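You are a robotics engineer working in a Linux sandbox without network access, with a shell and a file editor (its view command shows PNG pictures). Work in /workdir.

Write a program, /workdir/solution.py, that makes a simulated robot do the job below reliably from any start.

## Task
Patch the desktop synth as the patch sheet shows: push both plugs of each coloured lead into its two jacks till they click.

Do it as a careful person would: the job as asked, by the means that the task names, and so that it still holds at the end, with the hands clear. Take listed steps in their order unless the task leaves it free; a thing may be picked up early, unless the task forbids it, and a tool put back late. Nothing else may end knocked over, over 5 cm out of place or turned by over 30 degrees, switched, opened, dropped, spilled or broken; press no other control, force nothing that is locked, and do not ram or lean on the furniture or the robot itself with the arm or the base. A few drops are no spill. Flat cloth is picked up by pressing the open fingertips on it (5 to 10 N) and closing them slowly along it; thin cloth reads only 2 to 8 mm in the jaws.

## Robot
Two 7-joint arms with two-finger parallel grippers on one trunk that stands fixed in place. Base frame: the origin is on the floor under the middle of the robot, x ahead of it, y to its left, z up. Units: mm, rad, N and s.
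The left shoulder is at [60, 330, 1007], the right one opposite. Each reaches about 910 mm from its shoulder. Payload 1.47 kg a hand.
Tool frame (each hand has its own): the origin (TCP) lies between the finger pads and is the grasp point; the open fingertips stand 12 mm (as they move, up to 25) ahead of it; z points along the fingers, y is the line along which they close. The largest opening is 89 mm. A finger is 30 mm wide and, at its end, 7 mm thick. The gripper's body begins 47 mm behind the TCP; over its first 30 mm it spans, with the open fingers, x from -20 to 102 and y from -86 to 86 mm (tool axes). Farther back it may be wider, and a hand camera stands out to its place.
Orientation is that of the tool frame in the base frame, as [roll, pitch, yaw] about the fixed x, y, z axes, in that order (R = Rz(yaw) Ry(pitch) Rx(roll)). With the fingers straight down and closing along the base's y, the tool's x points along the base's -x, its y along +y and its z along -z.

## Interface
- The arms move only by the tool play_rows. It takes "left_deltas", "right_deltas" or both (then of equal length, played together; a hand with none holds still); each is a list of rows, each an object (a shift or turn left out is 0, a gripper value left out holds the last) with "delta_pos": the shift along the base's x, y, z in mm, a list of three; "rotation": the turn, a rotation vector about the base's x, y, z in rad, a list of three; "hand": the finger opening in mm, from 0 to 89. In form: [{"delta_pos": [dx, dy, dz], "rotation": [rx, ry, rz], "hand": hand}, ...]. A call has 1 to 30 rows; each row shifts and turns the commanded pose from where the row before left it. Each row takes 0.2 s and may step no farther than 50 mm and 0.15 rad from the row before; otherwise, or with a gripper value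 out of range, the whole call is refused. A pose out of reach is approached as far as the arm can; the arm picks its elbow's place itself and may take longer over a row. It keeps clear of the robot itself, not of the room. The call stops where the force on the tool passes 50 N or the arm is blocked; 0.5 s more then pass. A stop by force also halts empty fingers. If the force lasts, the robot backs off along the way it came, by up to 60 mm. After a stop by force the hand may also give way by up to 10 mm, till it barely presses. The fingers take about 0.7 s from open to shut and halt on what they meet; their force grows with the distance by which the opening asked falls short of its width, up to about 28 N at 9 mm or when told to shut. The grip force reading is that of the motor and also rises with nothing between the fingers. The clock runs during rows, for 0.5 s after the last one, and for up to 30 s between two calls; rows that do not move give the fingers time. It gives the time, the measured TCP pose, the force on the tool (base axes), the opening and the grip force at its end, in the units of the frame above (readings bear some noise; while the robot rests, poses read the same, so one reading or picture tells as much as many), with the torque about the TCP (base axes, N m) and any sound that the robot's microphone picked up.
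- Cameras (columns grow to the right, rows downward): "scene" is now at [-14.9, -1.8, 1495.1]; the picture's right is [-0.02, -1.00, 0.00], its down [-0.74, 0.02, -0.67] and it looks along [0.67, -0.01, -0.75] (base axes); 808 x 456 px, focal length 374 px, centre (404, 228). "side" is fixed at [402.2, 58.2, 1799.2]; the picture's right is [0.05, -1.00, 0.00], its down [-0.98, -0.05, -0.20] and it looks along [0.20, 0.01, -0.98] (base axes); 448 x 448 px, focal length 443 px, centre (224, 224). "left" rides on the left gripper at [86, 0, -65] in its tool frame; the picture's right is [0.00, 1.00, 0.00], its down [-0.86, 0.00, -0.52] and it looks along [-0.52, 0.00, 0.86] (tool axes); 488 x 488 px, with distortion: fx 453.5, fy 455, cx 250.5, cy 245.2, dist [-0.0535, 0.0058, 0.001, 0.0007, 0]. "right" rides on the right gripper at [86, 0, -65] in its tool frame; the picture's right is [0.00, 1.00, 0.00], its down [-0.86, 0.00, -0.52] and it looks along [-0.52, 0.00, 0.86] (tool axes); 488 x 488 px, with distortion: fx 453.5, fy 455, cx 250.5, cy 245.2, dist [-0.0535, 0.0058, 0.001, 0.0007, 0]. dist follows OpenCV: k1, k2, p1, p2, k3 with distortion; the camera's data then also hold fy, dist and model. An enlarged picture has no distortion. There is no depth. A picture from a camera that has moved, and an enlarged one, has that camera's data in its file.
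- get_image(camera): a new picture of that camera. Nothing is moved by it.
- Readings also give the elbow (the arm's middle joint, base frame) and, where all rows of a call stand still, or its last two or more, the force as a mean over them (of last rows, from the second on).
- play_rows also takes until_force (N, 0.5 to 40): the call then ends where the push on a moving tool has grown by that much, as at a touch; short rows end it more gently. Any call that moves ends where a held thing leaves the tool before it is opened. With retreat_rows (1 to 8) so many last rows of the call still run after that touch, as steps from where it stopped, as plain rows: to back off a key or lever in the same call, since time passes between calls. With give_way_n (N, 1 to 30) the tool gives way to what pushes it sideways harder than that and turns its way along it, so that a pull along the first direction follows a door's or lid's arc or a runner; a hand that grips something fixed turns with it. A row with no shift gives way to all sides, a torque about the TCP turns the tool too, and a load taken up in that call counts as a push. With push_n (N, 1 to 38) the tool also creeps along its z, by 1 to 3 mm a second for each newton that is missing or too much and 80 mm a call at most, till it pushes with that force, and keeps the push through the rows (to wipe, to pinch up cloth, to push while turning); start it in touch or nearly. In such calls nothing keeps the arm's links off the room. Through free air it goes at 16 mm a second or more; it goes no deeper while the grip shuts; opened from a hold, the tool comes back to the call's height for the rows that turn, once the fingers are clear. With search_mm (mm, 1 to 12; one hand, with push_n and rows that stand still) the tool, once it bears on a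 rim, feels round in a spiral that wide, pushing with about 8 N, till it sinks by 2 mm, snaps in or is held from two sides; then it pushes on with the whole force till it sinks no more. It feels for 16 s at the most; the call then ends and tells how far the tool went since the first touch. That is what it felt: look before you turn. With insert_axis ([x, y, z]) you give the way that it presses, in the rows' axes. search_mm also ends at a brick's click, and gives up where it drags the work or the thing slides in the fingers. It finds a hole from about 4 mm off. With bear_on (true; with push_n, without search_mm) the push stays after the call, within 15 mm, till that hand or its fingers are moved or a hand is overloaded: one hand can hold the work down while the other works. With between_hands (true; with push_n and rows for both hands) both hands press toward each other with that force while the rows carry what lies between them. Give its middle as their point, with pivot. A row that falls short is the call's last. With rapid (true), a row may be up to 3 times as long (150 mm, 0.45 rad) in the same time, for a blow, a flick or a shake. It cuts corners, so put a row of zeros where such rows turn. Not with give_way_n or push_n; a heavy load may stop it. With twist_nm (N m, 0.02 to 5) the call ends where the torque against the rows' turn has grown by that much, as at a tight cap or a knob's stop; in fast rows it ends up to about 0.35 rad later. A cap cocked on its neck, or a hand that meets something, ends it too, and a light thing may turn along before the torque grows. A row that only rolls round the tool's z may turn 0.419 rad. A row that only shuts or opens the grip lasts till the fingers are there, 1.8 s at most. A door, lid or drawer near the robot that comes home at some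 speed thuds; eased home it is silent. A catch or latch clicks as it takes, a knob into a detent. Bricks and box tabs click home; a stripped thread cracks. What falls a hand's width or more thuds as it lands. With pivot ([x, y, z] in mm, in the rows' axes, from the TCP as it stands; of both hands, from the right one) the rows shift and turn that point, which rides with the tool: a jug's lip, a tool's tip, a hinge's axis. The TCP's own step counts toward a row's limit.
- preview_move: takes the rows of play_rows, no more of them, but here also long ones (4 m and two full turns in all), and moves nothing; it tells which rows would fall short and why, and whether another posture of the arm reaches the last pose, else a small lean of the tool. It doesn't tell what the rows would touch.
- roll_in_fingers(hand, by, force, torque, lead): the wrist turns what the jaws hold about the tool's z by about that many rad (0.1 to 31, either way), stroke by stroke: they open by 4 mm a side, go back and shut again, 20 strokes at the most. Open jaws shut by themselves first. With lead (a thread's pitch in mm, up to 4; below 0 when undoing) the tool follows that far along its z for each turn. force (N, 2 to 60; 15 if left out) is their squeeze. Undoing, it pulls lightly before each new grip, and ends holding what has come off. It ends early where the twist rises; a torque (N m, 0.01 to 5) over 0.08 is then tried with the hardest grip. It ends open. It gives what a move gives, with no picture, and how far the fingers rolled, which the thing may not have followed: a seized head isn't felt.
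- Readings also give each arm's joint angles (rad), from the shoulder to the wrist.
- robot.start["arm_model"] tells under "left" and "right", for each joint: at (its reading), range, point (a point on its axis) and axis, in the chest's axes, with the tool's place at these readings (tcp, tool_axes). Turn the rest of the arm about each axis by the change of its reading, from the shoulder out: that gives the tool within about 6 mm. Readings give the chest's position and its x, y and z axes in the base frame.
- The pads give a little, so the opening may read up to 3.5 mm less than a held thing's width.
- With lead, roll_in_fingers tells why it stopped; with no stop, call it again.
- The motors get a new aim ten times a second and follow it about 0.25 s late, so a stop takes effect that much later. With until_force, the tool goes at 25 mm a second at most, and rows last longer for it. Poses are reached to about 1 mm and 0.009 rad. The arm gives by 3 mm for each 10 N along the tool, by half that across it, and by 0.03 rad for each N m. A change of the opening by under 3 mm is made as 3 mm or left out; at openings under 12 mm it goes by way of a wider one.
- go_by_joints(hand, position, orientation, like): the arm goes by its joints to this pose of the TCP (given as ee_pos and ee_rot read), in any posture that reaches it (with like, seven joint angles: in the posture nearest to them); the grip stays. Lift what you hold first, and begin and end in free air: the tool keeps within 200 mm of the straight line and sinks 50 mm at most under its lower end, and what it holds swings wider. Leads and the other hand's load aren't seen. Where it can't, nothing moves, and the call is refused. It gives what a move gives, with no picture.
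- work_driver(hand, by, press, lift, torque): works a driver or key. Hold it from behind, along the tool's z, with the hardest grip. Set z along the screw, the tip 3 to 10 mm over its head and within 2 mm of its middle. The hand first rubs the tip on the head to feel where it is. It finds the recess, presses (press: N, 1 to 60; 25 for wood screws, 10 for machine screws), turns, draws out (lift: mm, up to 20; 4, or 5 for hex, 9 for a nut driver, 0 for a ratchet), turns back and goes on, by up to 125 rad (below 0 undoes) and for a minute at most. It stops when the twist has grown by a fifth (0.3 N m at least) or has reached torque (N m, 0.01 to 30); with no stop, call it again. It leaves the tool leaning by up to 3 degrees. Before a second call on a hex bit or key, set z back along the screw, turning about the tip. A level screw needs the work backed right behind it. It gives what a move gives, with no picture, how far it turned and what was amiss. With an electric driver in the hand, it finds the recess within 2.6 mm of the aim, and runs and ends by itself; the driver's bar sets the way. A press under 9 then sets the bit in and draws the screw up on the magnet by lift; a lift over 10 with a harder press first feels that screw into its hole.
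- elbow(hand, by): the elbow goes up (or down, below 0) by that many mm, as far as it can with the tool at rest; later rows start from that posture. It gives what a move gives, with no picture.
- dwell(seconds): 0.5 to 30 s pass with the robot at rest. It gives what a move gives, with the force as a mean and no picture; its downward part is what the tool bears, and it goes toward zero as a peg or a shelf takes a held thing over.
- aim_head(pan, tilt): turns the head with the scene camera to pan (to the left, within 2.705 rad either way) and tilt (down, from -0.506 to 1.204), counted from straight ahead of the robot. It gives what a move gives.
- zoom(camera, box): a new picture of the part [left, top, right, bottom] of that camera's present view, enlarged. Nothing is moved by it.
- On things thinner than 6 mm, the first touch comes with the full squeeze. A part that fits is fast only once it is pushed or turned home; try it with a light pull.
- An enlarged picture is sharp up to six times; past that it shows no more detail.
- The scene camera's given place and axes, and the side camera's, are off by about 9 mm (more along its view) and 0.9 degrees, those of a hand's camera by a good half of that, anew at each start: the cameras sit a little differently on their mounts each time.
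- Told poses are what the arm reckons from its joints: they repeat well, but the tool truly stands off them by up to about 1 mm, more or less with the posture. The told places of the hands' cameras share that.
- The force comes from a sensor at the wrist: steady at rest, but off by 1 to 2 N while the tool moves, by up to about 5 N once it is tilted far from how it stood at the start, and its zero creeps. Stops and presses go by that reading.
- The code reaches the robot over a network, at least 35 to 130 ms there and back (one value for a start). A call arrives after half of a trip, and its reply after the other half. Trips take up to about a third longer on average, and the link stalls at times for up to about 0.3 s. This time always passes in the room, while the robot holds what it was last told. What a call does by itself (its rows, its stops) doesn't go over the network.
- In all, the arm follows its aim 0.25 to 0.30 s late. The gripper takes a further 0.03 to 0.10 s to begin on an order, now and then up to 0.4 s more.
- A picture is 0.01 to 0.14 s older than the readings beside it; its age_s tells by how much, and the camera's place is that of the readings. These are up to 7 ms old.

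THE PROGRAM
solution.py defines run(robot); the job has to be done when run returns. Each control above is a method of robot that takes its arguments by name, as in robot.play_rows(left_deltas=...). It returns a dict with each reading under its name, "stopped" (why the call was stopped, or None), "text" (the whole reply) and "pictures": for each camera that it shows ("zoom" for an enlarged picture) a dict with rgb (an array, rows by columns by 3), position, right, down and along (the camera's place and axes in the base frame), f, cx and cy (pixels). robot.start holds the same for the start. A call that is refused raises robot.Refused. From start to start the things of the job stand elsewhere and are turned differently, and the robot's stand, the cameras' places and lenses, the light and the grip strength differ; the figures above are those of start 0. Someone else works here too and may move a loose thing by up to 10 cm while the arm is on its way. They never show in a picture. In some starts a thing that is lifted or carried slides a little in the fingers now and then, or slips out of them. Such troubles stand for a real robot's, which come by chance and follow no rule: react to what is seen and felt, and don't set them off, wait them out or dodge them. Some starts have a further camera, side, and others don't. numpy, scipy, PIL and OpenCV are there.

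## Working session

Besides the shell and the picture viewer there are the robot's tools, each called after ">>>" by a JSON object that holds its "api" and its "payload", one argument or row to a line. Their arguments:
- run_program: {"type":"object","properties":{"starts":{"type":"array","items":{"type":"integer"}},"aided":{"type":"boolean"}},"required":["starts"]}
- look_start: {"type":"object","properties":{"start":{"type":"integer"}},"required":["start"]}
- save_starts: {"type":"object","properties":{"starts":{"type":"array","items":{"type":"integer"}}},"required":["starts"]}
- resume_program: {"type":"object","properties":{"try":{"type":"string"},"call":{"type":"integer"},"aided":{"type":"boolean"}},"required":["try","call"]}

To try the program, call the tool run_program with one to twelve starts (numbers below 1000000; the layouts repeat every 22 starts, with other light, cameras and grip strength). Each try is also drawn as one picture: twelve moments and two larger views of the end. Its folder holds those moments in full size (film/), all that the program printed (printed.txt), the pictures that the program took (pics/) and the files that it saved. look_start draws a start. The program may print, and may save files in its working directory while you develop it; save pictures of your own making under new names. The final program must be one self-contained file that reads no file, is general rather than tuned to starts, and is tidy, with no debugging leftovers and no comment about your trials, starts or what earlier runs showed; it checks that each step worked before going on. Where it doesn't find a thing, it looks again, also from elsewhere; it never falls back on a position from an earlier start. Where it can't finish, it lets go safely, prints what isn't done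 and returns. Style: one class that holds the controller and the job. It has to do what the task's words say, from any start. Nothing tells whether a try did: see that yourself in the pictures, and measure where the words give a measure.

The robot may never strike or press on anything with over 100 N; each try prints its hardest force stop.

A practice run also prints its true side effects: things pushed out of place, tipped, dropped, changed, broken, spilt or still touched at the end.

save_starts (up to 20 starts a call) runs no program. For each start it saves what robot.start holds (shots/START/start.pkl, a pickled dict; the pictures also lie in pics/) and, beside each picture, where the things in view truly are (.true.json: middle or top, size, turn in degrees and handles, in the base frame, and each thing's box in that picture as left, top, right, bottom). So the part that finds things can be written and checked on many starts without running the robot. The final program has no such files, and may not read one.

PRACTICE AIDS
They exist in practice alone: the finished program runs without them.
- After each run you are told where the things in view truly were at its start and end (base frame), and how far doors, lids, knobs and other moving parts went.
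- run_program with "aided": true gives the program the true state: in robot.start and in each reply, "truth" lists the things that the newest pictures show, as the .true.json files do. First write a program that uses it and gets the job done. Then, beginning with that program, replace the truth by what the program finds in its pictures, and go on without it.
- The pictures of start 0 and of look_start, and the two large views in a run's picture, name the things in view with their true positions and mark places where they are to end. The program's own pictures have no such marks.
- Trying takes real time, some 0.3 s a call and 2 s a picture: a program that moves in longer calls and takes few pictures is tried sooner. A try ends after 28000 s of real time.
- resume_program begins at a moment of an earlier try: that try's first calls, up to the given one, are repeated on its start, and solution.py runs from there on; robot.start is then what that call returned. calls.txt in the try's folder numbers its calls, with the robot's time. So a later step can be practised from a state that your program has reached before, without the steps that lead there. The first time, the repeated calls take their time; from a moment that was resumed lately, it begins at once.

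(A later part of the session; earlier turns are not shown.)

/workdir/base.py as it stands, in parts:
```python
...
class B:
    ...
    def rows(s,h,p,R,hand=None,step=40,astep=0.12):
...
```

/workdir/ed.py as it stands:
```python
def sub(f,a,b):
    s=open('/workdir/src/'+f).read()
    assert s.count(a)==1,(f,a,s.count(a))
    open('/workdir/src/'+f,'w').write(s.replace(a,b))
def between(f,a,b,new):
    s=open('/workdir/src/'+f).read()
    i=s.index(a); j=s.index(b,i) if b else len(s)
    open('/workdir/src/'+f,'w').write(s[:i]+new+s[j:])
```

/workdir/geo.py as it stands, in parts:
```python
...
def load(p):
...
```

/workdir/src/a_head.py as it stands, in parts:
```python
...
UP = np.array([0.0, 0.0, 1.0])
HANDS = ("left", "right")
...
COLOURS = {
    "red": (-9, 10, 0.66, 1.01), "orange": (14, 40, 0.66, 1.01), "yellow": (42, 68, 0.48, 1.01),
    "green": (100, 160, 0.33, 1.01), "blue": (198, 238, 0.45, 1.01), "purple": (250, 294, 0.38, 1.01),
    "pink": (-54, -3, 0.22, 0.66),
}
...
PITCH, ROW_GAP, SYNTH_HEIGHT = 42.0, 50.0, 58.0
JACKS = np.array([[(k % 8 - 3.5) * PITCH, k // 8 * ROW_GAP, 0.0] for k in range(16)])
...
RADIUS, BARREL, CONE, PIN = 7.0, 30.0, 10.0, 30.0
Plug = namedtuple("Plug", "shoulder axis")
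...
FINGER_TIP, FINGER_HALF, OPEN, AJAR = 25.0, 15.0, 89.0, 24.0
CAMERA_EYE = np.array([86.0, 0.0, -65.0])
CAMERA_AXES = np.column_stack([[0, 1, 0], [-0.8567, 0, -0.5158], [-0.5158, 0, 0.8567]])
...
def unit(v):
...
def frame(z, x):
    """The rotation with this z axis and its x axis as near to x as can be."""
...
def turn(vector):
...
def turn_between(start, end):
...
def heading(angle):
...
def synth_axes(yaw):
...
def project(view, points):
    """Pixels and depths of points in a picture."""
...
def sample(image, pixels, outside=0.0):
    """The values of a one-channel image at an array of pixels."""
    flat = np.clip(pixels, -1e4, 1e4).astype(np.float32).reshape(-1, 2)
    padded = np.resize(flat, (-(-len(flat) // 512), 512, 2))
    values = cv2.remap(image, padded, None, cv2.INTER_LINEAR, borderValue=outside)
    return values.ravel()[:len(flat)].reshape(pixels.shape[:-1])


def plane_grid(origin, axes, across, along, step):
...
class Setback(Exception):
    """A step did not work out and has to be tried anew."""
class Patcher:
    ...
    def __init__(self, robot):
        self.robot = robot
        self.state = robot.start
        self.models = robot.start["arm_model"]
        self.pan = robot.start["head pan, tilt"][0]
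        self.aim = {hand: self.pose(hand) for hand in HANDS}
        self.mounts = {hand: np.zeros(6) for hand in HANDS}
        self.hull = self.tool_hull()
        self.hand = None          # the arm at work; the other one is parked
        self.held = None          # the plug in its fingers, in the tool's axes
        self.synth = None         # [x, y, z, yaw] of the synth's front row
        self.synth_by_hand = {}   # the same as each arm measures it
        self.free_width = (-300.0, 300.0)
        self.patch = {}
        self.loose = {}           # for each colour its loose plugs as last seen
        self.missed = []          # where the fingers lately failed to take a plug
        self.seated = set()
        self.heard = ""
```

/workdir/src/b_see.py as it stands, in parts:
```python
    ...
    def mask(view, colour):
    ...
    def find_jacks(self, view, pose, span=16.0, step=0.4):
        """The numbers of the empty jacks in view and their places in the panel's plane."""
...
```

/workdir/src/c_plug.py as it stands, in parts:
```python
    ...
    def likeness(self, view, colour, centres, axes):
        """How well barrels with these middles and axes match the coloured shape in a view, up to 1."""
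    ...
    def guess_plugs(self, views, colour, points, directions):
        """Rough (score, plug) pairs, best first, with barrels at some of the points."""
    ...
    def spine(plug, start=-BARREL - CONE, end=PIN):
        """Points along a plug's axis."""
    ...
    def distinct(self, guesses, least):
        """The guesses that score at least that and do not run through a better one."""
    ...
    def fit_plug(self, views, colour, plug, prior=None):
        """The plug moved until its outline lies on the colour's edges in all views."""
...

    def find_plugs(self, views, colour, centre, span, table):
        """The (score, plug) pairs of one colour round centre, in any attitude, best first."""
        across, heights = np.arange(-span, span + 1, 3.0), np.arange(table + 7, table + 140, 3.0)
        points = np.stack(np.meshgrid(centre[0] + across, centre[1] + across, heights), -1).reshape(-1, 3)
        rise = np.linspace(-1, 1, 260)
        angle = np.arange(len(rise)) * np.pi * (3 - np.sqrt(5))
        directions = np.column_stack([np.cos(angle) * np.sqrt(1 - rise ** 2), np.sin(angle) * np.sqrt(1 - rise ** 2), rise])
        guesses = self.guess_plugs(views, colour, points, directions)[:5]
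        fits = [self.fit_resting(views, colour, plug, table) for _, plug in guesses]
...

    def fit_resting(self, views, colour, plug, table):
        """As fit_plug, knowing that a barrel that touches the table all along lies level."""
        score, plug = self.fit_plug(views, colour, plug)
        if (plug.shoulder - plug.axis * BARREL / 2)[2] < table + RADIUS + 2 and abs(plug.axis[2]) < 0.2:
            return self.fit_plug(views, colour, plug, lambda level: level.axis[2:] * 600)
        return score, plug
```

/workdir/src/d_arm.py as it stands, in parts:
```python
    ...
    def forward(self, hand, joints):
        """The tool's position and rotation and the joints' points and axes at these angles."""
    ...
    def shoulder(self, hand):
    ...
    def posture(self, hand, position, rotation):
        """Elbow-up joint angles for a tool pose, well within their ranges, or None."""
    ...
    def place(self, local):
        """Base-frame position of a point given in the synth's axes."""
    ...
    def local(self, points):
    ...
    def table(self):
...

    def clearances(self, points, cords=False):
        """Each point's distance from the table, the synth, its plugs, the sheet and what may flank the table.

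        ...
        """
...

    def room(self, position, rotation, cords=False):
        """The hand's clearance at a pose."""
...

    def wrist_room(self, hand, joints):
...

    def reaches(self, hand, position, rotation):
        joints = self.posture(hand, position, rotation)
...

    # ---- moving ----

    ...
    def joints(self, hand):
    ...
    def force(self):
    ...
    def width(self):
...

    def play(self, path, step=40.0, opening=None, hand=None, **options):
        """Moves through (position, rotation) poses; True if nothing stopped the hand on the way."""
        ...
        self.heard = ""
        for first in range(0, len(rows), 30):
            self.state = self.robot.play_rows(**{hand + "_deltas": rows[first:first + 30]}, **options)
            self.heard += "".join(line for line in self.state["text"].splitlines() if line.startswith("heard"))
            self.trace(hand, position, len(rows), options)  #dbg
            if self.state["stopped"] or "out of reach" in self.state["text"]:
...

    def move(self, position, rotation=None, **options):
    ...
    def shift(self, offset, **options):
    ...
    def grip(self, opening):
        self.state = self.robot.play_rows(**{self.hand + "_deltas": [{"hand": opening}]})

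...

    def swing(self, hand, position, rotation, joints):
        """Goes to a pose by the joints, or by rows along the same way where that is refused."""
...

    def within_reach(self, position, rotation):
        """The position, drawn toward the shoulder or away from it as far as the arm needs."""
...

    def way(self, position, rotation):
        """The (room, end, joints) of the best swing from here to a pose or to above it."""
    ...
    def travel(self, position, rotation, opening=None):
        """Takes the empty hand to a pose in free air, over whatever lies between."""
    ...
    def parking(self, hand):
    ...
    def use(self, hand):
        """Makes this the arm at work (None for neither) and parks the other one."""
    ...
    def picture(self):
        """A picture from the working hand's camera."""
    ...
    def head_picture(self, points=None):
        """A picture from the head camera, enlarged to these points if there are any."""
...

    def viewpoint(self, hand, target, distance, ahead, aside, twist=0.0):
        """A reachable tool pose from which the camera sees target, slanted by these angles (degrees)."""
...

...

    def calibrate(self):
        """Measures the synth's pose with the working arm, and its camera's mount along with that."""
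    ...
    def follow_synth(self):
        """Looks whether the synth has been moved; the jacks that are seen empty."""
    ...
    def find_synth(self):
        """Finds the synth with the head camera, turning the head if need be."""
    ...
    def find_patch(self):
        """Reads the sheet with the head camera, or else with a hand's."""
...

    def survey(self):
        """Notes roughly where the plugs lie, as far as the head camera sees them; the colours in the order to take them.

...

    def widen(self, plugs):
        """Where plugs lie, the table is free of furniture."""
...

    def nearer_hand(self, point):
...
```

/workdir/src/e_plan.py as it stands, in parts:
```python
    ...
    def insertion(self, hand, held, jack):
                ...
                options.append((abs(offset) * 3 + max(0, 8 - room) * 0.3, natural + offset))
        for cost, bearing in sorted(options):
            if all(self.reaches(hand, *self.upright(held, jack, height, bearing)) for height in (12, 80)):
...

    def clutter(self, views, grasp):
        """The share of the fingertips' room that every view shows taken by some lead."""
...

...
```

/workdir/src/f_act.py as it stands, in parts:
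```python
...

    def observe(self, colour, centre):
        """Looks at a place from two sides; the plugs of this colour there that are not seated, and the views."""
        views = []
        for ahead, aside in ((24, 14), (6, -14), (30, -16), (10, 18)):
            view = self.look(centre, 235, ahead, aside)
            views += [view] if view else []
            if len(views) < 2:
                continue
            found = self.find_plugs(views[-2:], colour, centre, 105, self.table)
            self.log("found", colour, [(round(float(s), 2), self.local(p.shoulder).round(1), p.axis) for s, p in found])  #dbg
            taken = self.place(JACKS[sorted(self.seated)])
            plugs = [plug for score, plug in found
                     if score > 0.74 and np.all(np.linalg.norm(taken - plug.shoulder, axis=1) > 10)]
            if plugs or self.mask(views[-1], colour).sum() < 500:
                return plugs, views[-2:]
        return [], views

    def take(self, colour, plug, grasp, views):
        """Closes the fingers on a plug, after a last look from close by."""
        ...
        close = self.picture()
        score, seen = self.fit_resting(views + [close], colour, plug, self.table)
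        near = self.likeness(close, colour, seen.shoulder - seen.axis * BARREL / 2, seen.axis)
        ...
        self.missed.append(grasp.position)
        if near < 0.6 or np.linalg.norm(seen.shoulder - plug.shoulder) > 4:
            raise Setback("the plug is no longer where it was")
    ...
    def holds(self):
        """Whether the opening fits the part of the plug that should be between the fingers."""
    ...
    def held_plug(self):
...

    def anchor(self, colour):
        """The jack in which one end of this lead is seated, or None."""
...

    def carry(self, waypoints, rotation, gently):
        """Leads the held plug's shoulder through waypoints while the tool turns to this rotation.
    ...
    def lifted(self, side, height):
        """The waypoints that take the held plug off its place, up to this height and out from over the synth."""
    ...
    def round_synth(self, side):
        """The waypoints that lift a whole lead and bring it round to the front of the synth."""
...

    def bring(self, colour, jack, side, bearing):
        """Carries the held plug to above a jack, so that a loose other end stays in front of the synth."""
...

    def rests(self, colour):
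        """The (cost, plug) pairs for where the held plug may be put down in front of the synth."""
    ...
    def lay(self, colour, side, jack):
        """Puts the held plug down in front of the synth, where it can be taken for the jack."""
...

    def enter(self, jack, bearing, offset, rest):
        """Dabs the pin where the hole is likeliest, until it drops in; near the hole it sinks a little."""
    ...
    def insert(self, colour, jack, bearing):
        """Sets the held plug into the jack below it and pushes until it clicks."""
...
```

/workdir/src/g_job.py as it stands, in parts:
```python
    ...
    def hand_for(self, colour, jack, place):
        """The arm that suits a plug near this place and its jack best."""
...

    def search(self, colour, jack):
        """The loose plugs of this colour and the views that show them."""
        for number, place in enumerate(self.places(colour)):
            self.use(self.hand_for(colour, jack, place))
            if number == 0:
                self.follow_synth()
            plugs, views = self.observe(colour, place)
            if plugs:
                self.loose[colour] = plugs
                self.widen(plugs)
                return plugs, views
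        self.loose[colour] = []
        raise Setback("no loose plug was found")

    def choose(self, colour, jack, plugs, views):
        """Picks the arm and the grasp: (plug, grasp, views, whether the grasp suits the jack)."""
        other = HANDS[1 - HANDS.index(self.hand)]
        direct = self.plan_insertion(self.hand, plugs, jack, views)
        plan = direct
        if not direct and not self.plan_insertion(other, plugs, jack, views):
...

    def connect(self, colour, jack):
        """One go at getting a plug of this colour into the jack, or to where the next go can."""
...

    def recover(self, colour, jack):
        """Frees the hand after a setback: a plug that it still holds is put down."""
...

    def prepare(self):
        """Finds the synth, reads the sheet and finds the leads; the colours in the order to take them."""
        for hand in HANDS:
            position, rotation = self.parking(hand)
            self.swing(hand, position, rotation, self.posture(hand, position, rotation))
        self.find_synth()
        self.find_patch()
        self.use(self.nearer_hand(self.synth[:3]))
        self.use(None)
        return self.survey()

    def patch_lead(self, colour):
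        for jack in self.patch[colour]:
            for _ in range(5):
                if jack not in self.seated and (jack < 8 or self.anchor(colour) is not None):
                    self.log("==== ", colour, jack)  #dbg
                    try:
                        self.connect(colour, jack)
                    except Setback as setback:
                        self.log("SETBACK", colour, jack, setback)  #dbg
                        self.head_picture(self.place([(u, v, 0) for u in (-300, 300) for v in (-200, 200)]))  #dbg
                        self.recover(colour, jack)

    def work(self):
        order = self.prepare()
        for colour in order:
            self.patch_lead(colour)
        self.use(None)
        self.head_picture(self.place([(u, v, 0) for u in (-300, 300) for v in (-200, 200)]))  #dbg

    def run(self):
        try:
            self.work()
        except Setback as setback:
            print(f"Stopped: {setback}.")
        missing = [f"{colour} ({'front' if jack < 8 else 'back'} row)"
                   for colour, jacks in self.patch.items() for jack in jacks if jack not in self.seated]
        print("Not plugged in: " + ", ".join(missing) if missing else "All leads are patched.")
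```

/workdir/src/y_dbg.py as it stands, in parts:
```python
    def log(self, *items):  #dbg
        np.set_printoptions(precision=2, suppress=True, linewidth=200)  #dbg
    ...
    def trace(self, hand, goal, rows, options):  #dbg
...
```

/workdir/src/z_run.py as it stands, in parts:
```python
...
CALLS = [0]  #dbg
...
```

```bash
cd /workdir; cp -r src src_013; cat > /tmp/edit1.py <<'EOF'
import sys; sys.path.insert(0,'/workdir')
from ed import sub, between

# ---- head
sub('a_head.py','''        self.seated = set()
        self.heard = ""
''','''        self.seated = set()
        self.stuck = set()        # jacks whose plug a full push did not bring home
        self.clicks = 0
''')

# ---- plugs
between('c_plug.py','    def find_plugs(','    def fit_resting','''    def find_plugs(self, views, colour, centre, span):
        """The (score, plug) pairs of one colour round centre that are not seated, in any attitude, best first."""
        across, heights = np.arange(-span, span + 1, 3.0), self.table + np.arange(7, 140, 3.0)
        points = np.stack(np.meshgrid(centre[0] + across, centre[1] + across, heights), -1).reshape(-1, 3)
        for view in views:
            points = points[sample(self.mask(view, colour), project(view, points)[0]) > 0.5]
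        points = points[self.distances(points, self.solids()) > 2.5]
        rise = np.linspace(-1, 1, 260)
        angle = np.arange(len(rise)) * np.pi * (3 - np.sqrt(5))
        directions = np.column_stack([np.cos(angle) * np.sqrt(1 - rise ** 2), np.sin(angle) * np.sqrt(1 - rise ** 2), rise])
        guesses = self.guess_plugs(views, colour, points, directions)[:5]
        fits = [self.fit_resting(views, colour, plug) for _, plug in guesses]
        return self.distinct([(score, plug) for score, plug in fits if self.spine(plug)[:, 2].min() > self.table - 3
                              and self.distances(self.spine(plug, -BARREL, -8), self.solids()).min() > 2.5], 0.6)

''')
sub('c_plug.py','def fit_resting(self, views, colour, plug, table):','def fit_resting(self, views, colour, plug):')
sub('c_plug.py','< table + RADIUS + 2 and','< self.table + RADIUS + 2 and')
open('/workdir/src/c_plug.py','a').write('''
    def fit_standing(self, views, colour, jack):
        """The (score, plug) that stands upright in a jack, at whatever height."""
        foot = self.place(JACKS[jack])
        middles = foot + np.arange(-2, 22, 2.0)[:, None] * UP + UP * BARREL / 2
        scores = np.mean([self.likeness(view, colour, middles, np.broadcast_to(-UP, middles.shape)) for view in views], 0)
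        plug = Plug(middles[scores.argmax()] - UP * BARREL / 2, -UP)
        return self.fit_plug(views, colour, plug, lambda fit: np.append((fit.shoulder - foot)[:2] * 2, fit.axis[:2] * 150))

''')
sub('a_head.py','''    flat = np.clip(pixels, -1e4, 1e4).astype(np.float32).reshape(-1, 2)
    padded = np.resize(flat, (-(-len(flat) // 512), 512, 2))''','''    flat = np.clip(pixels, -1e4, 1e4).astype(np.float32).reshape(-1, 2)
    padded = np.resize(flat, (len(flat) // 512 + 1, 512, 2))''')

# ---- arm
between('d_arm.py','    def clearances(','    def room(','''    def solids(self):
        """Boxes (left, right, front, back, top) round the synth, its knobs and its seated plugs."""
        boxes = [(-196, 196, -37, 135, 2), (-162, 162, 91, 117, 21)]
        for u, v, _ in JACKS[sorted(self.seated)]:
            boxes += [(u - 8, u + 8, v - 8, v + 8, 31), (u - 4, u + 4, v - 4, v + 4, 40)]
        return boxes

    def distances(self, points, boxes):
        """Each point's distance from the nearest box, below 0 inside one."""
        u0, u1, v0, v1, top = np.array(boxes, float).T
        u, v, w = np.moveaxis(self.local(points)[..., None], -2, 0)
        gaps = np.stack([np.maximum(u0 - u, u - u1), np.maximum(v0 - v, v - v1), w - top])
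        return (np.linalg.norm(np.maximum(gaps, 0), axis=0) + np.minimum(gaps.max(0), 0)).min(-1)

    def clearances(self, points, cords=False):
        """Each point's distance from the table, the synth, its plugs, the sheet and what may flank the table.

        With cords, the room that the loops of patched leads may take counts too.
        """
        far = 2000
        left, right = self.free_width
        boxes = self.solids() + [(-far, far, -far, far, -SYNTH_HEIGHT), (-260, 260, 150, far, 400),
                                 (-far, left, -260, far, 85), (right, far, -260, far, 85)]
        if cords:
            boxes += [(u - 30, u + 30, v - 15, v + 30, 75) for u, v, _ in JACKS[sorted(self.seated)]]
        return self.distances(points, boxes)

''')
sub('d_arm.py','''    def play(self, path,''','''    def note(self, reply):
        """Keeps a reply's readings and counts the clicks heard."""
        self.state = reply
        self.clicks += any(line.startswith("heard") and ("snap" in line or "click" in line)
                           for line in reply["text"].splitlines())

    def play(self, path,''')
sub('d_arm.py','''        self.heard = ""
        for first''','''        for first''')
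sub('d_arm.py','''            self.state = self.robot.play_rows(**{hand + "_deltas": rows[first:first + 30]}, **options)
            self.heard += "".join(line for line in self.state["text"].splitlines() if line.startswith("heard"))
''','''            self.note(self.robot.play_rows(**{hand + "_deltas": rows[first:first + 30]}, **options))
''')
sub('d_arm.py','''        self.state = self.robot.play_rows(**{self.hand + "_deltas": [{"hand": opening}]})''','''        self.note(self.robot.play_rows(**{self.hand + "_deltas": [{"hand": opening}]}))''')
between('d_arm.py','    def swing(','    def within_reach','''    def swing(self, hand, position, rotation, joints, splits=2):
        """Goes to a pose by the joints; where that is refused, in halves, or at last by rows along the same way."""
        orientation = Rotation.from_matrix(rotation).as_euler("xyz").tolist()
        try:
            self.note(self.robot.go_by_joints(hand=hand, position=position.tolist(), orientation=orientation,
                                              like=joints.tolist()))
            self.trace(hand, position, 0, "joints")  #dbg
        except self.robot.Refused as refusal:
            self.log("REFUSED", self.joints(hand), joints, str(refusal)[:150])  #dbg
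            if splits:
                middle = (self.joints(hand) + joints) / 2
                self.swing(hand, *self.forward(hand, middle)[:2], middle, splits - 1)
                return self.swing(hand, position, rotation, joints, splits - 1)
            self.play(self.between(hand, self.joints(hand), joints)[1:-1] + [(position, rotation)], hand=hand)
        if self.state["stopped"] or np.linalg.norm(self.pose(hand)[0] - position) > 8:
            self.aim[hand] = self.pose(hand)
            raise Setback(f"the {hand} arm was stopped on its way")
        self.aim[hand] = position, rotation

''')
between('d_arm.py','    def viewpoint(','    def calibrate','''    def viewpoint(self, target, distance, ahead, aside, twist=0.0, others=()):
        """A reachable tool pose from which the camera sees target, slanted by about these angles (degrees).

        Its line of sight differs clearly from those of the other views.
        """
        reach = target - self.shoulder(self.hand)
        bearing = np.arctan2(reach[1], reach[0]) + np.radians(twist)
        changes = itertools.product((0, 12, 24, 36, -12, -24, -36, -48), (0, -15, 15), (0, 50, 100))
        for more, across, farther in sorted(changes, key=lambda change: np.abs(change) @ [1, 1.4, 0.27]):
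            slant = np.tan(np.radians([min(ahead + more, 58), aside + across]))
            along = unit(slant[0] * heading(bearing) + slant[1] * heading(bearing + np.pi / 2) - UP)
            if any(along @ view["axes"][:, 2] > np.cos(np.radians(14)) for view in others):
                continue
            rotation = frame(along, heading(bearing - np.pi / 2)) @ CAMERA_AXES.T
            rotation = frame(rotation[:, 2], rotation[:, 0])
            position = target - along * (distance + farther) - rotation @ CAMERA_EYE
            if self.room(position, rotation, cords=True) > 35 and self.reaches(self.hand, position, rotation):
                return position, rotation
        return None

    def look(self, target, *station, others=()):
        """A picture of target from a viewpoint, or None if the arm finds none."""
        pose = self.viewpoint(target, *station, others=others)
        if pose is None:
            return None
        self.travel(*pose, opening=OPEN)
        return self.picture()

''')
between('d_arm.py','    def survey(','    def widen','''    def survey(self, colours):
        """Notes roughly where these leads' plugs lie, as the head camera sees them; the order in which to take them.

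        Leads in front of the synth come first, but not from under the plugs of another one.
        """
        height = RADIUS - SYNTH_HEIGHT
        view = self.head_picture(self.place([(u, v, height) for u in (-470, 470) for v in (-220, 220)]))
        points = plane_grid(self.place([0, 0, height]), synth_axes(self.synth[3]), (-460, 460), (-230, 210), 2.0).reshape(-1, 3)
        box = self.place([(u, v, w) for u in (-203, 203) for v in (-40, 250) for w in (4, -SYNTH_HEIGHT)])
        directions = np.array([heading(angle) for angle in np.arange(36) * np.pi / 18])
        for colour in colours:
            cv2.fillConvexPoly(self.mask(view, colour), cv2.convexHull(project(view, box)[0].astype(np.int32)), 0)
            guesses = self.guess_plugs([view], colour, points, directions)
            self.loose[colour] = plugs = [plug for score, plug in guesses if score > 0.72][:2]
            self.log("survey", colour, [(round(float(s), 2), self.local(p.shoulder).round()) for s, p in guesses[:4]])  #dbg
            if len(plugs) == 2 and np.linalg.norm(plugs[0].shoulder - plugs[1].shoulder) < 90:
                self.widen(plugs)

        def rank(colour):
            cord = points[sample(self.mask(view, colour), project(view, points)[0]) > 0.5]
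            others = [self.spine(plug) for name, plugs in self.loose.items() if name != colour for plug in plugs]
            pinned = len(cord) and any(cdist(other, cord).min() < 4 for other in others)
            places = [self.local(plug.shoulder) for plug in self.loose[colour]]
            return np.mean([v + abs(u) / 3 for u, v, _ in places] or [500]) + 120 * pinned

        self.log("ranks", {colour: round(rank(colour)) for colour in colours})  #dbg
        return sorted(colours, key=rank)

''')

# ---- taking
between('f_act.py','    def observe(','    def take(','''    def observe(self, colour, centre):
        """Looks at a place from two sides or more; the loose plugs of this colour there, and the views that show them."""
        views = []
        for ahead, aside in ((24, 14), (6, -14), (30, -16), (10, 18)):
            view = self.look(centre, 235, ahead, aside, others=views)
            if view is None or (views and max(self.mask(seen, colour).sum() for seen in (view, views[-1])) < 400):
                break
            for earlier in views[::-1]:
                found = self.find_plugs([earlier, view], colour, centre, 105)
                self.log("found", colour, [(round(float(s), 2), self.local(p.shoulder).round(1), p.axis) for s, p in found])  #dbg
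                plugs = [plug for score, plug in found if score > 0.74]
                if plugs:
                    self.widen(plugs)
                    return plugs, [earlier, view]
            views.append(view)
        return [], views

''')
sub('f_act.py','self.fit_resting(views + [close], colour, plug, self.table)','self.fit_resting(views + [close], colour, plug)')
sub('f_act.py','if near < 0.6 or','if near < 0.35 or')
EOF
python3 /tmp/edit1.py; head -3 src/d_arm.py; tail -5 src/c_plug.py | cat -A | cut -c1-60; tail -3 src/a_head.py | cat -A
```

```text
    # ---- the arm's kinematics and the room it has ----

    def forward(self, hand, joints):
        middles = foot + np.arange(-2, 22, 2.0)[:, None] * U
        scores = np.mean([self.likeness(view, colour, middle
        plug = Plug(middles[scores.argmax()] - UP * BARREL /
        return self.fit_plug(views, colour, plug, lambda fit
$
        self.stuck = set()        # jacks whose plug a full push did not bring home$
        self.clicks = 0$
$
```

```bash
cd /workdir; for s in 0 1 3 9; do echo start $s; grep -A1 " hover " runs/013_start$s/log.txt | grep " q " | sed 's/.* q //' | cut -c1-50 | head -14; done
```

```text
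start 0
[-1.58 -1.56  1.91  1.99  0.19 -0.74  1.32]  []
[ 1.16  1.02 -1.    1.79 -0.65 -0.47  1.38]  []
[ 0.26  0.9   0.6   1.7  -2.62  0.98  2.42]  []
[ 1.04  0.91 -0.91  1.95 -0.51 -0.54  1.09]  []
[ 0.14  0.4   0.16  2.   -2.23  0.22  2.3 ]  []
[ 1.05  0.86 -0.93  1.76 -1.16 -0.32  1.76]  []
[ 0.03  0.94  0.64  2.1   0.42 -1.24 -0.58]  []
[ 1.11  0.95 -1.15  1.93 -0.99 -0.55  1.66]  []
[-1.62 -1.47  2.08  1.81  0.49 -0.59  0.92]  []
[ 0.81  0.77 -0.8   1.97 -0.73 -0.47  1.1 ]  []
[ 0.56  0.95  0.02  2.    0.35 -1.2  -0.09]  []
[ 0.68  0.79 -0.16  1.52 -0.59  0.15  0.84]  []
[-0.12  0.86  0.54  2.21  0.22 -1.17 -0.45]  []
[ 0.95  0.87 -0.85  1.99 -0.41 -0.58  0.94]  []
start 1
[-1.54 -1.66  1.81  1.96  0.1  -0.65  1.53]  []
[ 1.22  1.06 -1.09  1.82 -0.69 -0.49  1.5 ]  []
[ 0.47  0.45 -0.09  2.25 -2.86  0.94  3.06]  []
[ 0.6   0.64 -0.28  1.83 -0.58 -0.02  0.82]  []
[ 0.13  0.86  0.71  1.74 -2.56  0.85  2.29]  []
[ 1.16  1.01 -1.05  1.94 -0.53 -0.56  1.28]  []
[ 0.56  0.76 -0.18  2.27  0.26 -1.11  0.09]  []
[ 1.07  0.92 -0.97  2.03 -0.43 -0.59  1.06]  []
[-1.75 -1.3   2.29  1.83  0.53 -0.75  0.63]  []
[ 0.34  0.57 -0.15  1.7  -2.47  0.02  2.59]  []
[-1.84 -1.07  2.28  2.12  0.24 -0.82  0.71]  []
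[ 0.83  0.87 -0.4   1.48 -0.93  0.01  1.34]  []
[ 0.35  0.9   0.18  2.11  0.32 -1.29 -0.18]  []
[ 0.92  0.77 -0.9   1.93 -0.96 -0.42  1.39]  []
start 3
[ 0.38  0.43 -0.01  2.17 -2.87  0.72  3.  ]  []
[ 0.9   0.75 -0.68  1.86 -0.69 -0.28  1.11]  []
[-1.54 -1.58  1.74  1.98 -0.26 -0.64  1.75]  []
[ 1.14  0.96 -0.96  1.8  -0.69 -0.42  1.37]  []
[-1.63 -1.32  2.03  1.93  0.09 -0.61  1.12]  []
[ 1.14  1.09 -1.08  2.15 -0.21 -0.81  1.07]  []
[ 0.16  1.06  0.58  1.95  0.33 -1.33 -0.55]  []
[ 1.09  1.04 -0.86  1.42 -1.25 -0.19  1.98]  []
[ 0.24  0.81  0.58  1.74 -2.54  0.79  2.38]  []
[ 0.58  0.6  -0.3   1.86 -0.71 -0.04  0.94]  []
[ 0.88  0.87 -0.56  2.3   0.22 -1.07  0.41]  []
[ 0.51  0.56 -0.32  1.91 -1.   -0.07  1.18]  []
[ 0.07  0.53  0.38  2.18 -2.88  0.97  2.84]  []
start 9
[-1.9  -0.24  2.18  2.8  -2.05  1.11  3.06]  []
[ 0.15  0.05 -0.22  2.64 -2.52  0.75  2.87]  []
[-0.59  0.61  0.94  2.31 -2.4   1.21  2.46]  []
[ 0.32  0.28 -0.41  2.2  -1.58  0.14  1.92]  []
[-0.55  0.55  0.86  2.44 -2.49  1.36  2.62]  []
[ 0.47  0.47 -0.32  2.   -1.57  0.5   2.23]  []
[ 0.5   0.46 -0.39  1.99 -1.23  0.38  1.9 ]  []
[-2.32 -0.22  2.56  2.72 -2.39  1.13  3.07]  []
[-0.39  0.03  0.48  2.65 -2.4   0.77  2.81]  []
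[ 0.32  0.37 -0.25  2.1  -1.3   0.4   1.9 ]  []
[-1.83 -0.36  2.15  2.7  -2.02  1.01  3.06]  []
[-0.03 -0.07 -0.41  2.58 -2.23  0.17  2.33]  []
```

```bash
cd /workdir; for s in 0 1 2 3 14 9; do echo start $s; grep "NOTE" runs/013_start$s/log.txt | grep -v "heard" | sed 's/  */ /g; s/hand out of reach, approached as far as the arm can/OOR/' | cut -c1-230 | head -12; done
```

```text
start 0
start 1
start 2
start 3
start 14
 865.9 #597 NOTE l 1 {} off [ 5.88 -6.11 37.33] F [-1.7, 1.9, 2.9] q [ 0.98 0.97 -0.63 1.51 -0.92 -0.14 1.48] stopped in row 1 (left hand): the arm was blocked; the commanded pose is now the measured []
 986.1 #683 NOTE l 44 {} off [49.44 4.51 87.94] F [0.9, 1.0, -0.2] q [-0.01 0.7 0.12 2.45 -0.24 -1.29 -0.05] stopped in row 3 (left hand): the held thing left the tool; the commanded pose is now the []
start 9
 78.4 #54 NOTE l 1 {} off [ 2.15 -0.02 10. ] F [-2.7, -0.7, 13.0] q [-2.77 -0.25 3.03 2.79 -2.11 1.3 3.06] ['left OOR: row 1 (row 1: joint 3, 7 at its end (1 is at the shoulder); short by 5.0 mm and 0.0 rad)']
 1089.2 #821 NOTE l 60 {} off [-229.62 -41.69 124.22] F [0.9, -0.4, -0.2] q [ 0.15 -2.02 0.41 3.12 -0.23 1.66 0.99] ["left OOR: row 5 (row 5: the arm would meet the robot's body; short by 6.0 mm and 0.0 rad)"]
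 1160.7 #861 NOTE l 66 {} off [ -49.87 -152.58 -6.68] F [0.8, -0.3, 0.1] q [ 0.55 0.69 1.21 2.53 -0.31 1.65 -1.74] ["left OOR: row 22 (row 22: the arm would meet the robot's body; short by 10.0 mm and 0.07 rad)"]
 1312.0 #959 NOTE l 64 {} off [ 57.82 -323.14 -132.91] F [0.6, -0.2, 0.3] q [ 1.49 -0.32 0.37 2.69 -0.45 1.41 -0.86] ["left OOR: row 7 (row 7: the arm would meet the robot's body; short by 15.0 mm and 0.087 rad)"]
 1406.9 #1022 NOTE l 1 {} off [ 2.71 -1. 9.5 ] F [-1.5, -0.4, 11.6] q [-2.82 -0.3 3.05 2.7 -2.43 1.25 3.07] ['left OOR: row 1 (row 1: joint 3, 7 at its end (1 is at the shoulder); short by 5.0 mm and 0.017 rad)']
```

```bash
cd /workdir; cat > /tmp/edit2.py <<'EOF'
import sys; sys.path.insert(0,'/workdir')
from ed import sub, between

between('d_arm.py','    def reaches(','    # ---- moving','''    def strain(self, hand, position, rotation):
        """How far the arm has to fold for a pose: 0 for an easy one, infinite for one out of reach."""
        joints = self.posture(hand, position, rotation)
        if joints is None or self.wrist_room(hand, joints) < 4:
            return np.inf
        return 10 * max(0, joints[3] - 2.35)

    def reaches(self, hand, position, rotation):
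        return self.strain(hand, position, rotation) < np.inf

''')
between('e_plan.py','''        for cost, bearing in sorted(options):''','    def clutter','''        best = (np.inf, None)
        for cost, bearing in sorted(options):
            if cost < best[0]:
                cost += max(self.strain(hand, *self.upright(held, jack, height, bearing)) for height in (12, 80))
                best = min(best, (cost, bearing), key=lambda option: option[0])
        return best if best[0] < np.inf else None

''')

between('f_act.py','    def bring(','    def rests(','''    def bring_lead(self, colour, jack, side, bearing):
        """Carries a whole lead to its front jack, and sets its other end down in front of the synth on the way.

        The plug leans toward the side of the back jack meanwhile, so that the cord hangs there and not under the plug.
        """
        rotation = self.upright(self.held, jack, 0, bearing)[1]
        u = JACKS[jack][0]
        way = 1 if JACKS[self.patch[colour][1]][0] >= u else -1

        def staging(aside, pitch, roll):
            pitch = max(np.radians(pitch), np.arcsin(-rotation[2, 2]))
            leaning = frame(heading(bearing) - UP * np.tan(pitch), UP) @ turn(UP * np.radians(roll) * way)
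            stops = [self.place([u + aside * way, v, w]) for v, w in ((-130, 167), (-120, 105))]
            strain = max(self.strain(self.hand, stop - leaning @ self.held.shoulder, leaning) for stop in stops)
            return strain + (70 - aside) / 25 + (pitch - 0.87) * 2 + (55 - roll) / 12, aside * way, stops, leaning

        options = itertools.starmap(staging, itertools.product((70, 35, 0), (50, 65), (55, 35, 0)))
        _, aside, stops, leaning = min(options, key=lambda option: option[0])
        self.log("staging", _, aside, leaning[:, 2], leaning[:, 1])  #dbg
        self.carry(self.round_synth(side) + [(stop, 1.0) for stop in stops], leaning)
        self.carry([(self.place([u + aside / 2, -70, 70]), 0.6), (self.place([u + aside / 5, -35, 58]), 1.0),
                    (self.place([u, 0, 50]), 1.0)], rotation)

    def bring_end(self, jack, side, bearing):
        """Carries the loose end of a lead whose other end is seated to its jack."""
        u, v, _ = JACKS[jack]
        waypoints = self.lifted(side, self.table + 85)
        halfway = (self.local(waypoints[-1][0])[0] + u) / 2
        waypoints += [(self.place(stop), 1.0) for stop in ([halfway, -65, 84], [u, v - 40, 84], [u, v, 72], [u, v, 50])]
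        self.carry(waypoints, self.upright(self.held, jack, 0, bearing)[1], gently=True)

''')
sub('f_act.py','def carry(self, waypoints, rotation, gently):','def carry(self, waypoints, rotation, gently=False):')

between('f_act.py','    def enter(',None,'''    def touch_down(self, foot, rotation, lowest):
        """Lowers the held plug until its pin touches, at most to this height; foot is the hand's place for height 0."""
        self.move(foot + UP * lowest, rotation, step=2, until_force=3.5)
        if not self.holds():
            raise Setback("the plug slipped out of the fingers")
        return self.height()

    def gauge(self, jack, bearing, offset):
        """Touches the panel beside the jack with the pin, to learn how far the plug has slid in the fingers."""
        foot, rotation = self.upright(self.held, jack, 0, bearing)
        right, away, _ = synth_axes(self.synth[3]).T
        spots = sorted((foot + offset + way * 11 for way in (right, -right, -away)),
                       key=lambda spot: -min(self.room(spot + UP * 24, rotation), 6))
        slid = np.inf
        for spot in spots:
            self.move(spot + UP * 38, rotation, step=10)
            slid = min(slid, self.touch_down(spot, rotation, 22) - PIN)
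            self.log("gauge", slid)  #dbg
            self.move(spot + UP * (39 + max(slid, 0)), step=10)
            if slid < 1.5:
                break
        if abs(slid) > 5:
            raise Setback("the plug has shifted in the fingers")
        self.held = Plug(self.held.shoulder + self.held.axis * slid, self.held.axis)

    def sweep(self, jack, bearing, offset):
        """Pushes cords off the jack with the pin, outward all round, since one under the plug keeps it from seating."""
        foot, rotation = self.upright(self.held, jack, 0, bearing)
        middle = foot + offset + UP * (PIN + 2)
        self.move(middle + UP * 7, rotation, step=10)
        self.touch_down(foot + offset, rotation, PIN + 2)
        self.sweeps += 1
        for angle in self.synth[3] + (np.arange(6) + self.sweeps / 2) * np.pi / 3:
            length = next((n for n in (25, 20, 15) if self.room(middle + heading(angle) * n, rotation) > 2), 8)
            end = middle + heading(angle) * length
            if not self.play([(end, rotation), (end, rotation), (middle, rotation)], step=5, until_force=4):
                self.log("sweep stopped", round(np.degrees(angle - self.synth[3])) % 360, self.local(self.held_plug().shoulder) - JACKS[jack], self.force())  #dbg
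                self.move(middle, rotation, step=8)

    def enter(self, jack, bearing, offset, rest):
        """Dabs the pin where the hole is likeliest, until it drops in; near the hole it sinks a little."""
        foot, rotation = self.upright(self.held, jack, 0, bearing)
        ahead, aside = np.meshgrid(np.arange(-14, 14.1, 0.5), np.arange(-6, 6.1, 0.5))
        spots = offset + ahead[..., None] * heading(bearing) + aside[..., None] * heading(bearing + np.pi / 2)
        belief = np.exp(-(ahead / 2) ** 2 - (aside / 1.4) ** 2) + 0.03 * np.exp(-(ahead / 8) ** 2 - (aside / 3.2) ** 2)
        flats, above = [], PIN + 3
        for _ in range(30):
            chance = belief * np.exp(-np.var(flats, 0) * len(flats) / 0.5) if flats else belief
            spot = spots[np.unravel_index(cv2.GaussianBlur(chance, (0, 0), 1.5).argmax(), chance.shape)]
            self.move(foot + spot + UP * above, rotation, step=8)
            height = self.touch_down(foot + spot, rotation, 19)
            self.log("peck", (spot - offset) @ heading(bearing), (spot - offset) @ heading(bearing + np.pi / 2), height, self.force() - rest)  #dbg
            if 22 < height < 27:
                self.press(21, rest, 7)
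            if self.height() < 22:
                return
            above = max(height, PIN) + 4
            self.shift(UP * (above - self.height()), step=8)
            distance = np.linalg.norm(spots - spot, axis=-1)
            belief = belief * np.clip(distance - 0.8, 0.02, 1)
            flats.append(min(height, PIN + 0.5) + np.clip(3.6 - distance, 0, 2.5))
        raise Setback("the pin did not find the hole")

    def nudge(self, rise, rest, upright):
        """One short step up or down with a plug in its jack; rest is the force without load.

        The hand keeps the plug upright and yields to side loads, since they would jam the pin and shift the synth.
        """
        position, rotation = self.aim[self.hand]
        step = np.append(np.clip((self.force() - rest)[:2] * 0.3, -2, 2), rise)
        lean = turn_between(self.pose(self.hand)[1], upright)
        going = self.play([(position + step, turn(lean * 0.5) @ rotation)], step=5)
        self.log("press", self.height(), self.force() - rest, self.width(), self.clicks)  #dbg
        return going

    def press(self, lowest, rest, most):
        """Pushes the held plug down, at most to this height and with about this force; True if it clicked."""
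        upright, clicks = self.aim[self.hand][1], self.clicks
        for _ in range(30):
            if self.height() < lowest or (self.force() - rest)[2] > most or not self.holds():
                break
            clicked = self.clicks > clicks
            if not self.nudge(-np.clip(self.height() - lowest, 1.5, 2.5 if clicked else 3), rest, upright) or clicked:
                break
        if self.clicks > clicks and not clicked:
            self.nudge(-2, rest, upright)
        self.move(*self.pose(self.hand), step=6)
        return self.clicks > clicks

    def standing_grasp(self, shoulder, bearings, slants, gaps, depth):
        """A grasp on a plug that stands in its jack which leaves the hand room all the way down."""
        drop = UP * (shoulder[2] - self.synth[2] + 2.5)
        for bearing, slant, gap in itertools.product(bearings, slants, gaps):
            grasp = self.grasp(Plug(shoulder, -UP), -heading(bearing), slant, gap, depth)
            if self.room(grasp.position - drop, grasp.rotation) > 1 and self.reaches(self.hand, grasp.position - drop, grasp.rotation):
                self.log("standing grasp", slant, gap)  #dbg
                return grasp, bearing
        raise Setback("there is no room to grip the plug in its jack")

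    def push_home(self, grasp):
        """Shuts the fingers just above the barrel of a plug in its jack and pushes on it; True if it clicked."""
        for lift in (0, 5, 10):
            self.move(grasp.position + UP * lift, grasp.rotation, step=8)
            rest = self.force()
            self.grip(0)
            self.log("top grip", self.width())  #dbg
            if self.width() < 11.5 or lift == 10:
                break
            self.grip(20)
        self.held = grasp.held
        return self.press(-8, rest, 37)

    def approach(self, grasp):
        """Brings the open fingers round a plug that stands in its jack."""
        self.travel(grasp.position - grasp.rotation[:, 2] * 60, grasp.rotation, opening=AJAR)
        for _ in range(2):
            if self.move(grasp.position, grasp.rotation, step=5, until_force=5):
                return
        self.leave()
        raise Setback("something is in the way of the fingers")

    def leave(self):
        """Lets go of a plug in its jack and backs out along the fingers, giving in to any cord that they hook."""
        self.grip(AJAR)
        self.held = None
        position, rotation = self.aim[self.hand]
        ends = [self.within_reach(position + UP * 15 - rotation[:, 2] * back, rotation) for back in (70, 100, 130, 160)]
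        end = next((end for end in ends if self.room(end, rotation, cords=True) > 20), ends[-1])
        for dodge in (UP * 0, rotation[:, 0] * -10, rotation[:, 1] * 14, rotation[:, 1] * -14, UP * 30):
            if self.move(end, rotation, step=5, until_force=4):
                return
            self.log("leave stopped", self.pose(self.hand)[0] - position, self.force())  #dbg
            here = self.pose(self.hand)[0]
            back = here + unit(position - here + 1e-6) * min(12, np.linalg.norm(position - here))
            self.move(back, step=6)
            if self.room(back + dodge, rotation) > 2:
                self.move(back + dodge, step=5, until_force=4)

    def insert(self, colour, jack, bearing):
        """Sets the held plug into the jack below it and pushes until it clicks."""
        view = self.picture()
        numbers, places = self.find_jacks(view, self.synth, span=4.0)
        offsets = [place - self.place(JACKS[k]) for k, place in zip(numbers, places) if k not in self.seated]
        offset = np.median(offsets + [np.zeros(3)], 0)
        self.log("hover", numbers, offset @ synth_axes(self.synth[3]))  #dbg
        rest = self.force()
        self.gauge(jack, bearing, offset)
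        self.sweep(jack, bearing, offset)
        self.picture()  #dbg
        self.enter(jack, bearing, offset, rest)
        self.stuck.discard(jack)
        self.loose[colour] = [Plug(self.place(JACKS[jack]) + UP * 5, -UP)]
        try:
            position, rotation = self.pose(self.hand)
            drops = np.arange(0, max(self.height(), 0) + 3.1, 0.5)
            lowest = self.height() - max(drop for drop in drops if drop == 0 or self.room(position - UP * drop, rotation) > -0.5)
            clicked = self.press(lowest if lowest < -1 else max(lowest + 1.5, 12), rest, 15)
            if not clicked:
                slant = np.degrees(np.arccos(self.held.axis[2]))
                grasp, _ = self.standing_grasp(self.held_plug().shoulder, [bearing], (min(slant, 72), 60, 45), [BARREL - 0.5], 18)
                self.grip(20)
                clicked = self.push_home(grasp)
        finally:
            self.leave()
        if not clicked:
            self.stuck.add(jack)
            raise Setback("the plug did not click")
        self.seated.add(jack)

    def finish(self, plug, jack):
        """Pushes home a plug that stands in its jack; one that is nearly down is left for the inspection to judge."""
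        bearings = self.bearing(self.hand, jack) + np.radians([0, -20, 20, -45, 45])
        grasp, _ = self.standing_grasp(plug.shoulder, bearings, (55, 65, 45), [BARREL - 0.5], 18)
        self.approach(grasp)
        clicked = self.push_home(grasp)
        self.leave()
        if not clicked:
            self.stuck.add(jack)
        if not clicked and plug.shoulder[2] - self.synth[2] > 4:
            raise Setback("the plug did not click")
        self.seated.add(jack)

    def reseat(self, colour, plug, jack):
        """Draws out a plug that does not go home, and plugs it in anew; it stays in if the synth would come along."""
        bearings = self.bearing(self.hand, jack) + np.radians([0, -20, 20, -45, 45])
        grasp, bearing = self.standing_grasp(plug.shoulder, bearings, (60, 50, 42, 35, 70), (5, 9), 15)
        self.approach(grasp)
        rest = self.force()
        self.grip(0)
        self.held = grasp.held
        start = self.height()
        for _ in range(25):
            pull = (rest - self.force())[2]
            if self.height() > PIN + 4 and self.holds():
                self.shift(UP * (50 - self.height()), step=8)
                return self.insert(colour, jack, bearing)
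            if not self.holds() or pull > (30 if self.height() < start + 5 else 16):
                break
            self.nudge(3, rest, grasp.rotation)
        self.press(start, rest, 15)
        self.leave()
        self.stuck.discard(jack)
        raise Setback("the plug does not come out")

''')
sub('a_head.py','''        self.clicks = 0
''','''        self.clicks = 0
        self.sweeps = 0
''')

between('g_job.py','    def search(','    def choose(','''    def search(self, colour, jack):
        """The loose plugs of this colour and the views that show them; none if they are nowhere to be seen."""
        places = self.places(colour)
        for number, place in enumerate(places):
            self.use(self.hand_for(colour, jack, place))
            if number == 0:
                self.follow_synth()
            plugs, views = self.observe(colour, place)
            if plugs:
                self.loose[colour] = plugs
                return plugs, views
            if number == 0 and self.anchor(colour) is None:
                self.use(None)
                self.survey([colour])
                places[1:1] = [plug.shoulder for plug in self.loose[colour]]
        self.loose[colour] = []
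        return [], []

''')
between('g_job.py','    def connect(','    def recover(','''    def connect(self, colour, jack, plugs, views):
        """One go at getting one of these plugs into the jack, or to where the next go can."""
        for plug in plugs:
            u, v, w = self.local(plug.shoulder) - JACKS[jack]
            if np.hypot(u, v) < 4 and w < PIN - 4 and plug.axis[2] < -0.95:
                return self.reseat(colour, plug, jack) if jack in self.stuck else self.finish(plug, jack)
        plugs = [plug for plug in plugs if not self.stands(plug)]
        if not plugs:
            self.loose[colour] = []
            raise Setback("only the lead's other end is in sight")
        plug, grasp, views, direct = self.choose(colour, jack, plugs, views)
        self.take(colour, plug, grasp, views)
        self.loose[colour] = []
        insertion = self.insertion(self.hand, self.held, jack) if direct else None
        if insertion is None:
            return self.lay(colour, grasp.side, jack)
        if self.anchor(colour) is None:
            self.bring_lead(colour, jack, grasp.side, insertion[1])
        else:
            self.bring_end(jack, grasp.side, insertion[1])
        self.insert(colour, jack, insertion[1])

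''')
between('g_job.py','    def prepare(','    def run(','''    def prepare(self):
        """Finds the synth, reads the sheet and finds the leads; the colours in the order to take them."""
        for hand in HANDS:
            position, rotation = self.parking(hand)
            self.swing(hand, position, rotation, self.posture(hand, position, rotation))
        self.hand = None
        self.find_synth()
        self.find_patch()
        self.use(self.nearer_hand(self.synth[:3]))
        self.use(None)
        return self.survey(list(COLOURS))

    def patch_lead(self, colour):
        for jack in self.patch[colour]:
            setbacks = 0
            for _ in range(7):
                if jack in self.seated or setbacks == 4 or (jack >= 8 and self.anchor(colour) is None):
                    break
                self.mark(colour, jack)  #dbg
                try:
                    plugs, views = self.search(colour, jack)
                    if not plugs:
                        break
                    self.connect(colour, jack, plugs, views)
                except (Setback, self.robot.Refused) as setback:
                    self.log("SETBACK", colour, jack, setback)  #dbg
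                    self.head_picture(self.place([(u, v, 0) for u in (-300, 300) for v in (-200, 200)]))  #dbg
                    setbacks += 1
                    self.recover(colour, jack)

    def inspect(self):
        """Looks at the seated plugs from low down; those that are gone or stand proud of the rest count as loose again."""
        heights = {}
        for side in (-1, 1):
            target, views = self.place([side * 84, 25, 15]), []
            self.use(self.nearer_hand(target))
            empty = self.follow_synth()
            for ahead, aside in ((42, 0), (35, 25), (35, -25)):
                views += filter(None, [self.look(target, 200, ahead, aside, others=views)])
            for colour, jacks in self.patch.items():
                for jack in jacks:
                    if views and jack in self.seated and JACKS[jack][0] * side > 0:
                        score, plug = self.fit_standing(views, colour, jack)
                        self.log("inspect", colour, jack, score, self.local(plug.shoulder) - JACKS[jack], jack in empty)  #dbg
                        if score > 0.45:
                            heights[colour, jack] = plug.shoulder[2] - self.synth[2]
                        elif jack in empty:
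                            self.seated.remove(jack)
                            self.loose[colour] = []
        usual = np.clip(np.median(list(heights.values()) or [0]), -1, 0.5)
        for (colour, jack), height in heights.items():
            if height > usual + 1.6:
                self.log("PROUD", colour, jack, height - usual)  #dbg
                self.seated.remove(jack)
                self.loose[colour] = [Plug(self.place(JACKS[jack]) + UP * height, -UP)]

    def missing(self):
        return [(colour, jack) for colour, jacks in self.patch.items() for jack in jacks if jack not in self.seated]

    def work(self):
        """Patches all leads, in further rounds for those that the inspection finds wanting."""
        order = []
        for _ in range(4):
            try:
                order = order or self.prepare()
                for colour in order:
                    self.patch_lead(colour)
                self.mark("inspection", 0)  #dbg
                self.inspect()
                if not self.missing():
                    break
            except (Setback, self.robot.Refused) as setback:
                print(f"Setback: {setback}.")
        self.use(None)
        self.head_picture(self.place([(u, v, 0) for u in (-300, 300) for v in (-200, 200)]))  #dbg

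''')
between('g_job.py','''        missing = [f"{colour}''','''    def log(''','''        missing = [f"{colour} ({'front' if jack < 8 else 'back'} row)" for colour, jack in self.missing()]
        if not self.patch:
            print("Nothing is patched.")
        else:
            print("Not plugged in: " + ", ".join(missing) if missing else "All leads are patched.")

    def mark(self, *what):  #dbg
        import pickle  #dbg
        self.log("==== ", *what)  #dbg
        keep = {k: v for k, v in self.__dict__.items() if k not in ("robot", "state", "hull", "aim")}  #dbg
        keep["loose"] = {c: [tuple(p) for p in ps] for c, ps in self.loose.items()}  #dbg
        with open("marks.pkl", "ab") as f:  #dbg
            pickle.dump((CALLS[0], what, keep), f)  #dbg
  #dbg
''')
sub('f_act.py','''    def anchor(self, colour):''','''    def stands(self, plug):
        """Whether a plug stands in some jack."""
        u, v, w = (self.local(plug.shoulder) - JACKS).T
        return bool(np.any((np.hypot(u, v) < 4) & (w < PIN - 4)) and plug.axis[2] < -0.95)

    def anchor(self, colour):''')
EOF
python3 /tmp/edit2.py && ./build.sh && tail -5 src/f_act.py
```

```text
Traceback (most recent call last):
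  File "/tmp/edit2.py", line 387, in <module>
    between('g_job.py','''        missing = [f"{colour}''','''    def log(''','''        missing = [f"{colour} ({'front' if jack < 8 else 'back'} row)" for colour, jack in self.missing()]
    ~~~~~~~^^^^^^^^^^^^^^^^^^^^^^^^^^^^^^^^^^^^^^^^^^^^^^^^^^^^^^^^^^^^^^^^^^^^^^^^^^^^^^^^^^^^^^^^^^^^^^^^^^^^^^^^^^^^^^^^^^^^^^^^^^^^^^^^^^^^^^^^^^^^^^^^^^^^^^^^^^^^^^^^^^^^^^^^^^^^^^^^
  File "/workdir/ed.py", line 7, in between
    i=s.index(a); j=s.index(b,i) if b else len(s)
                    ~~~~~~~^^^^^
ValueError: substring not found
```

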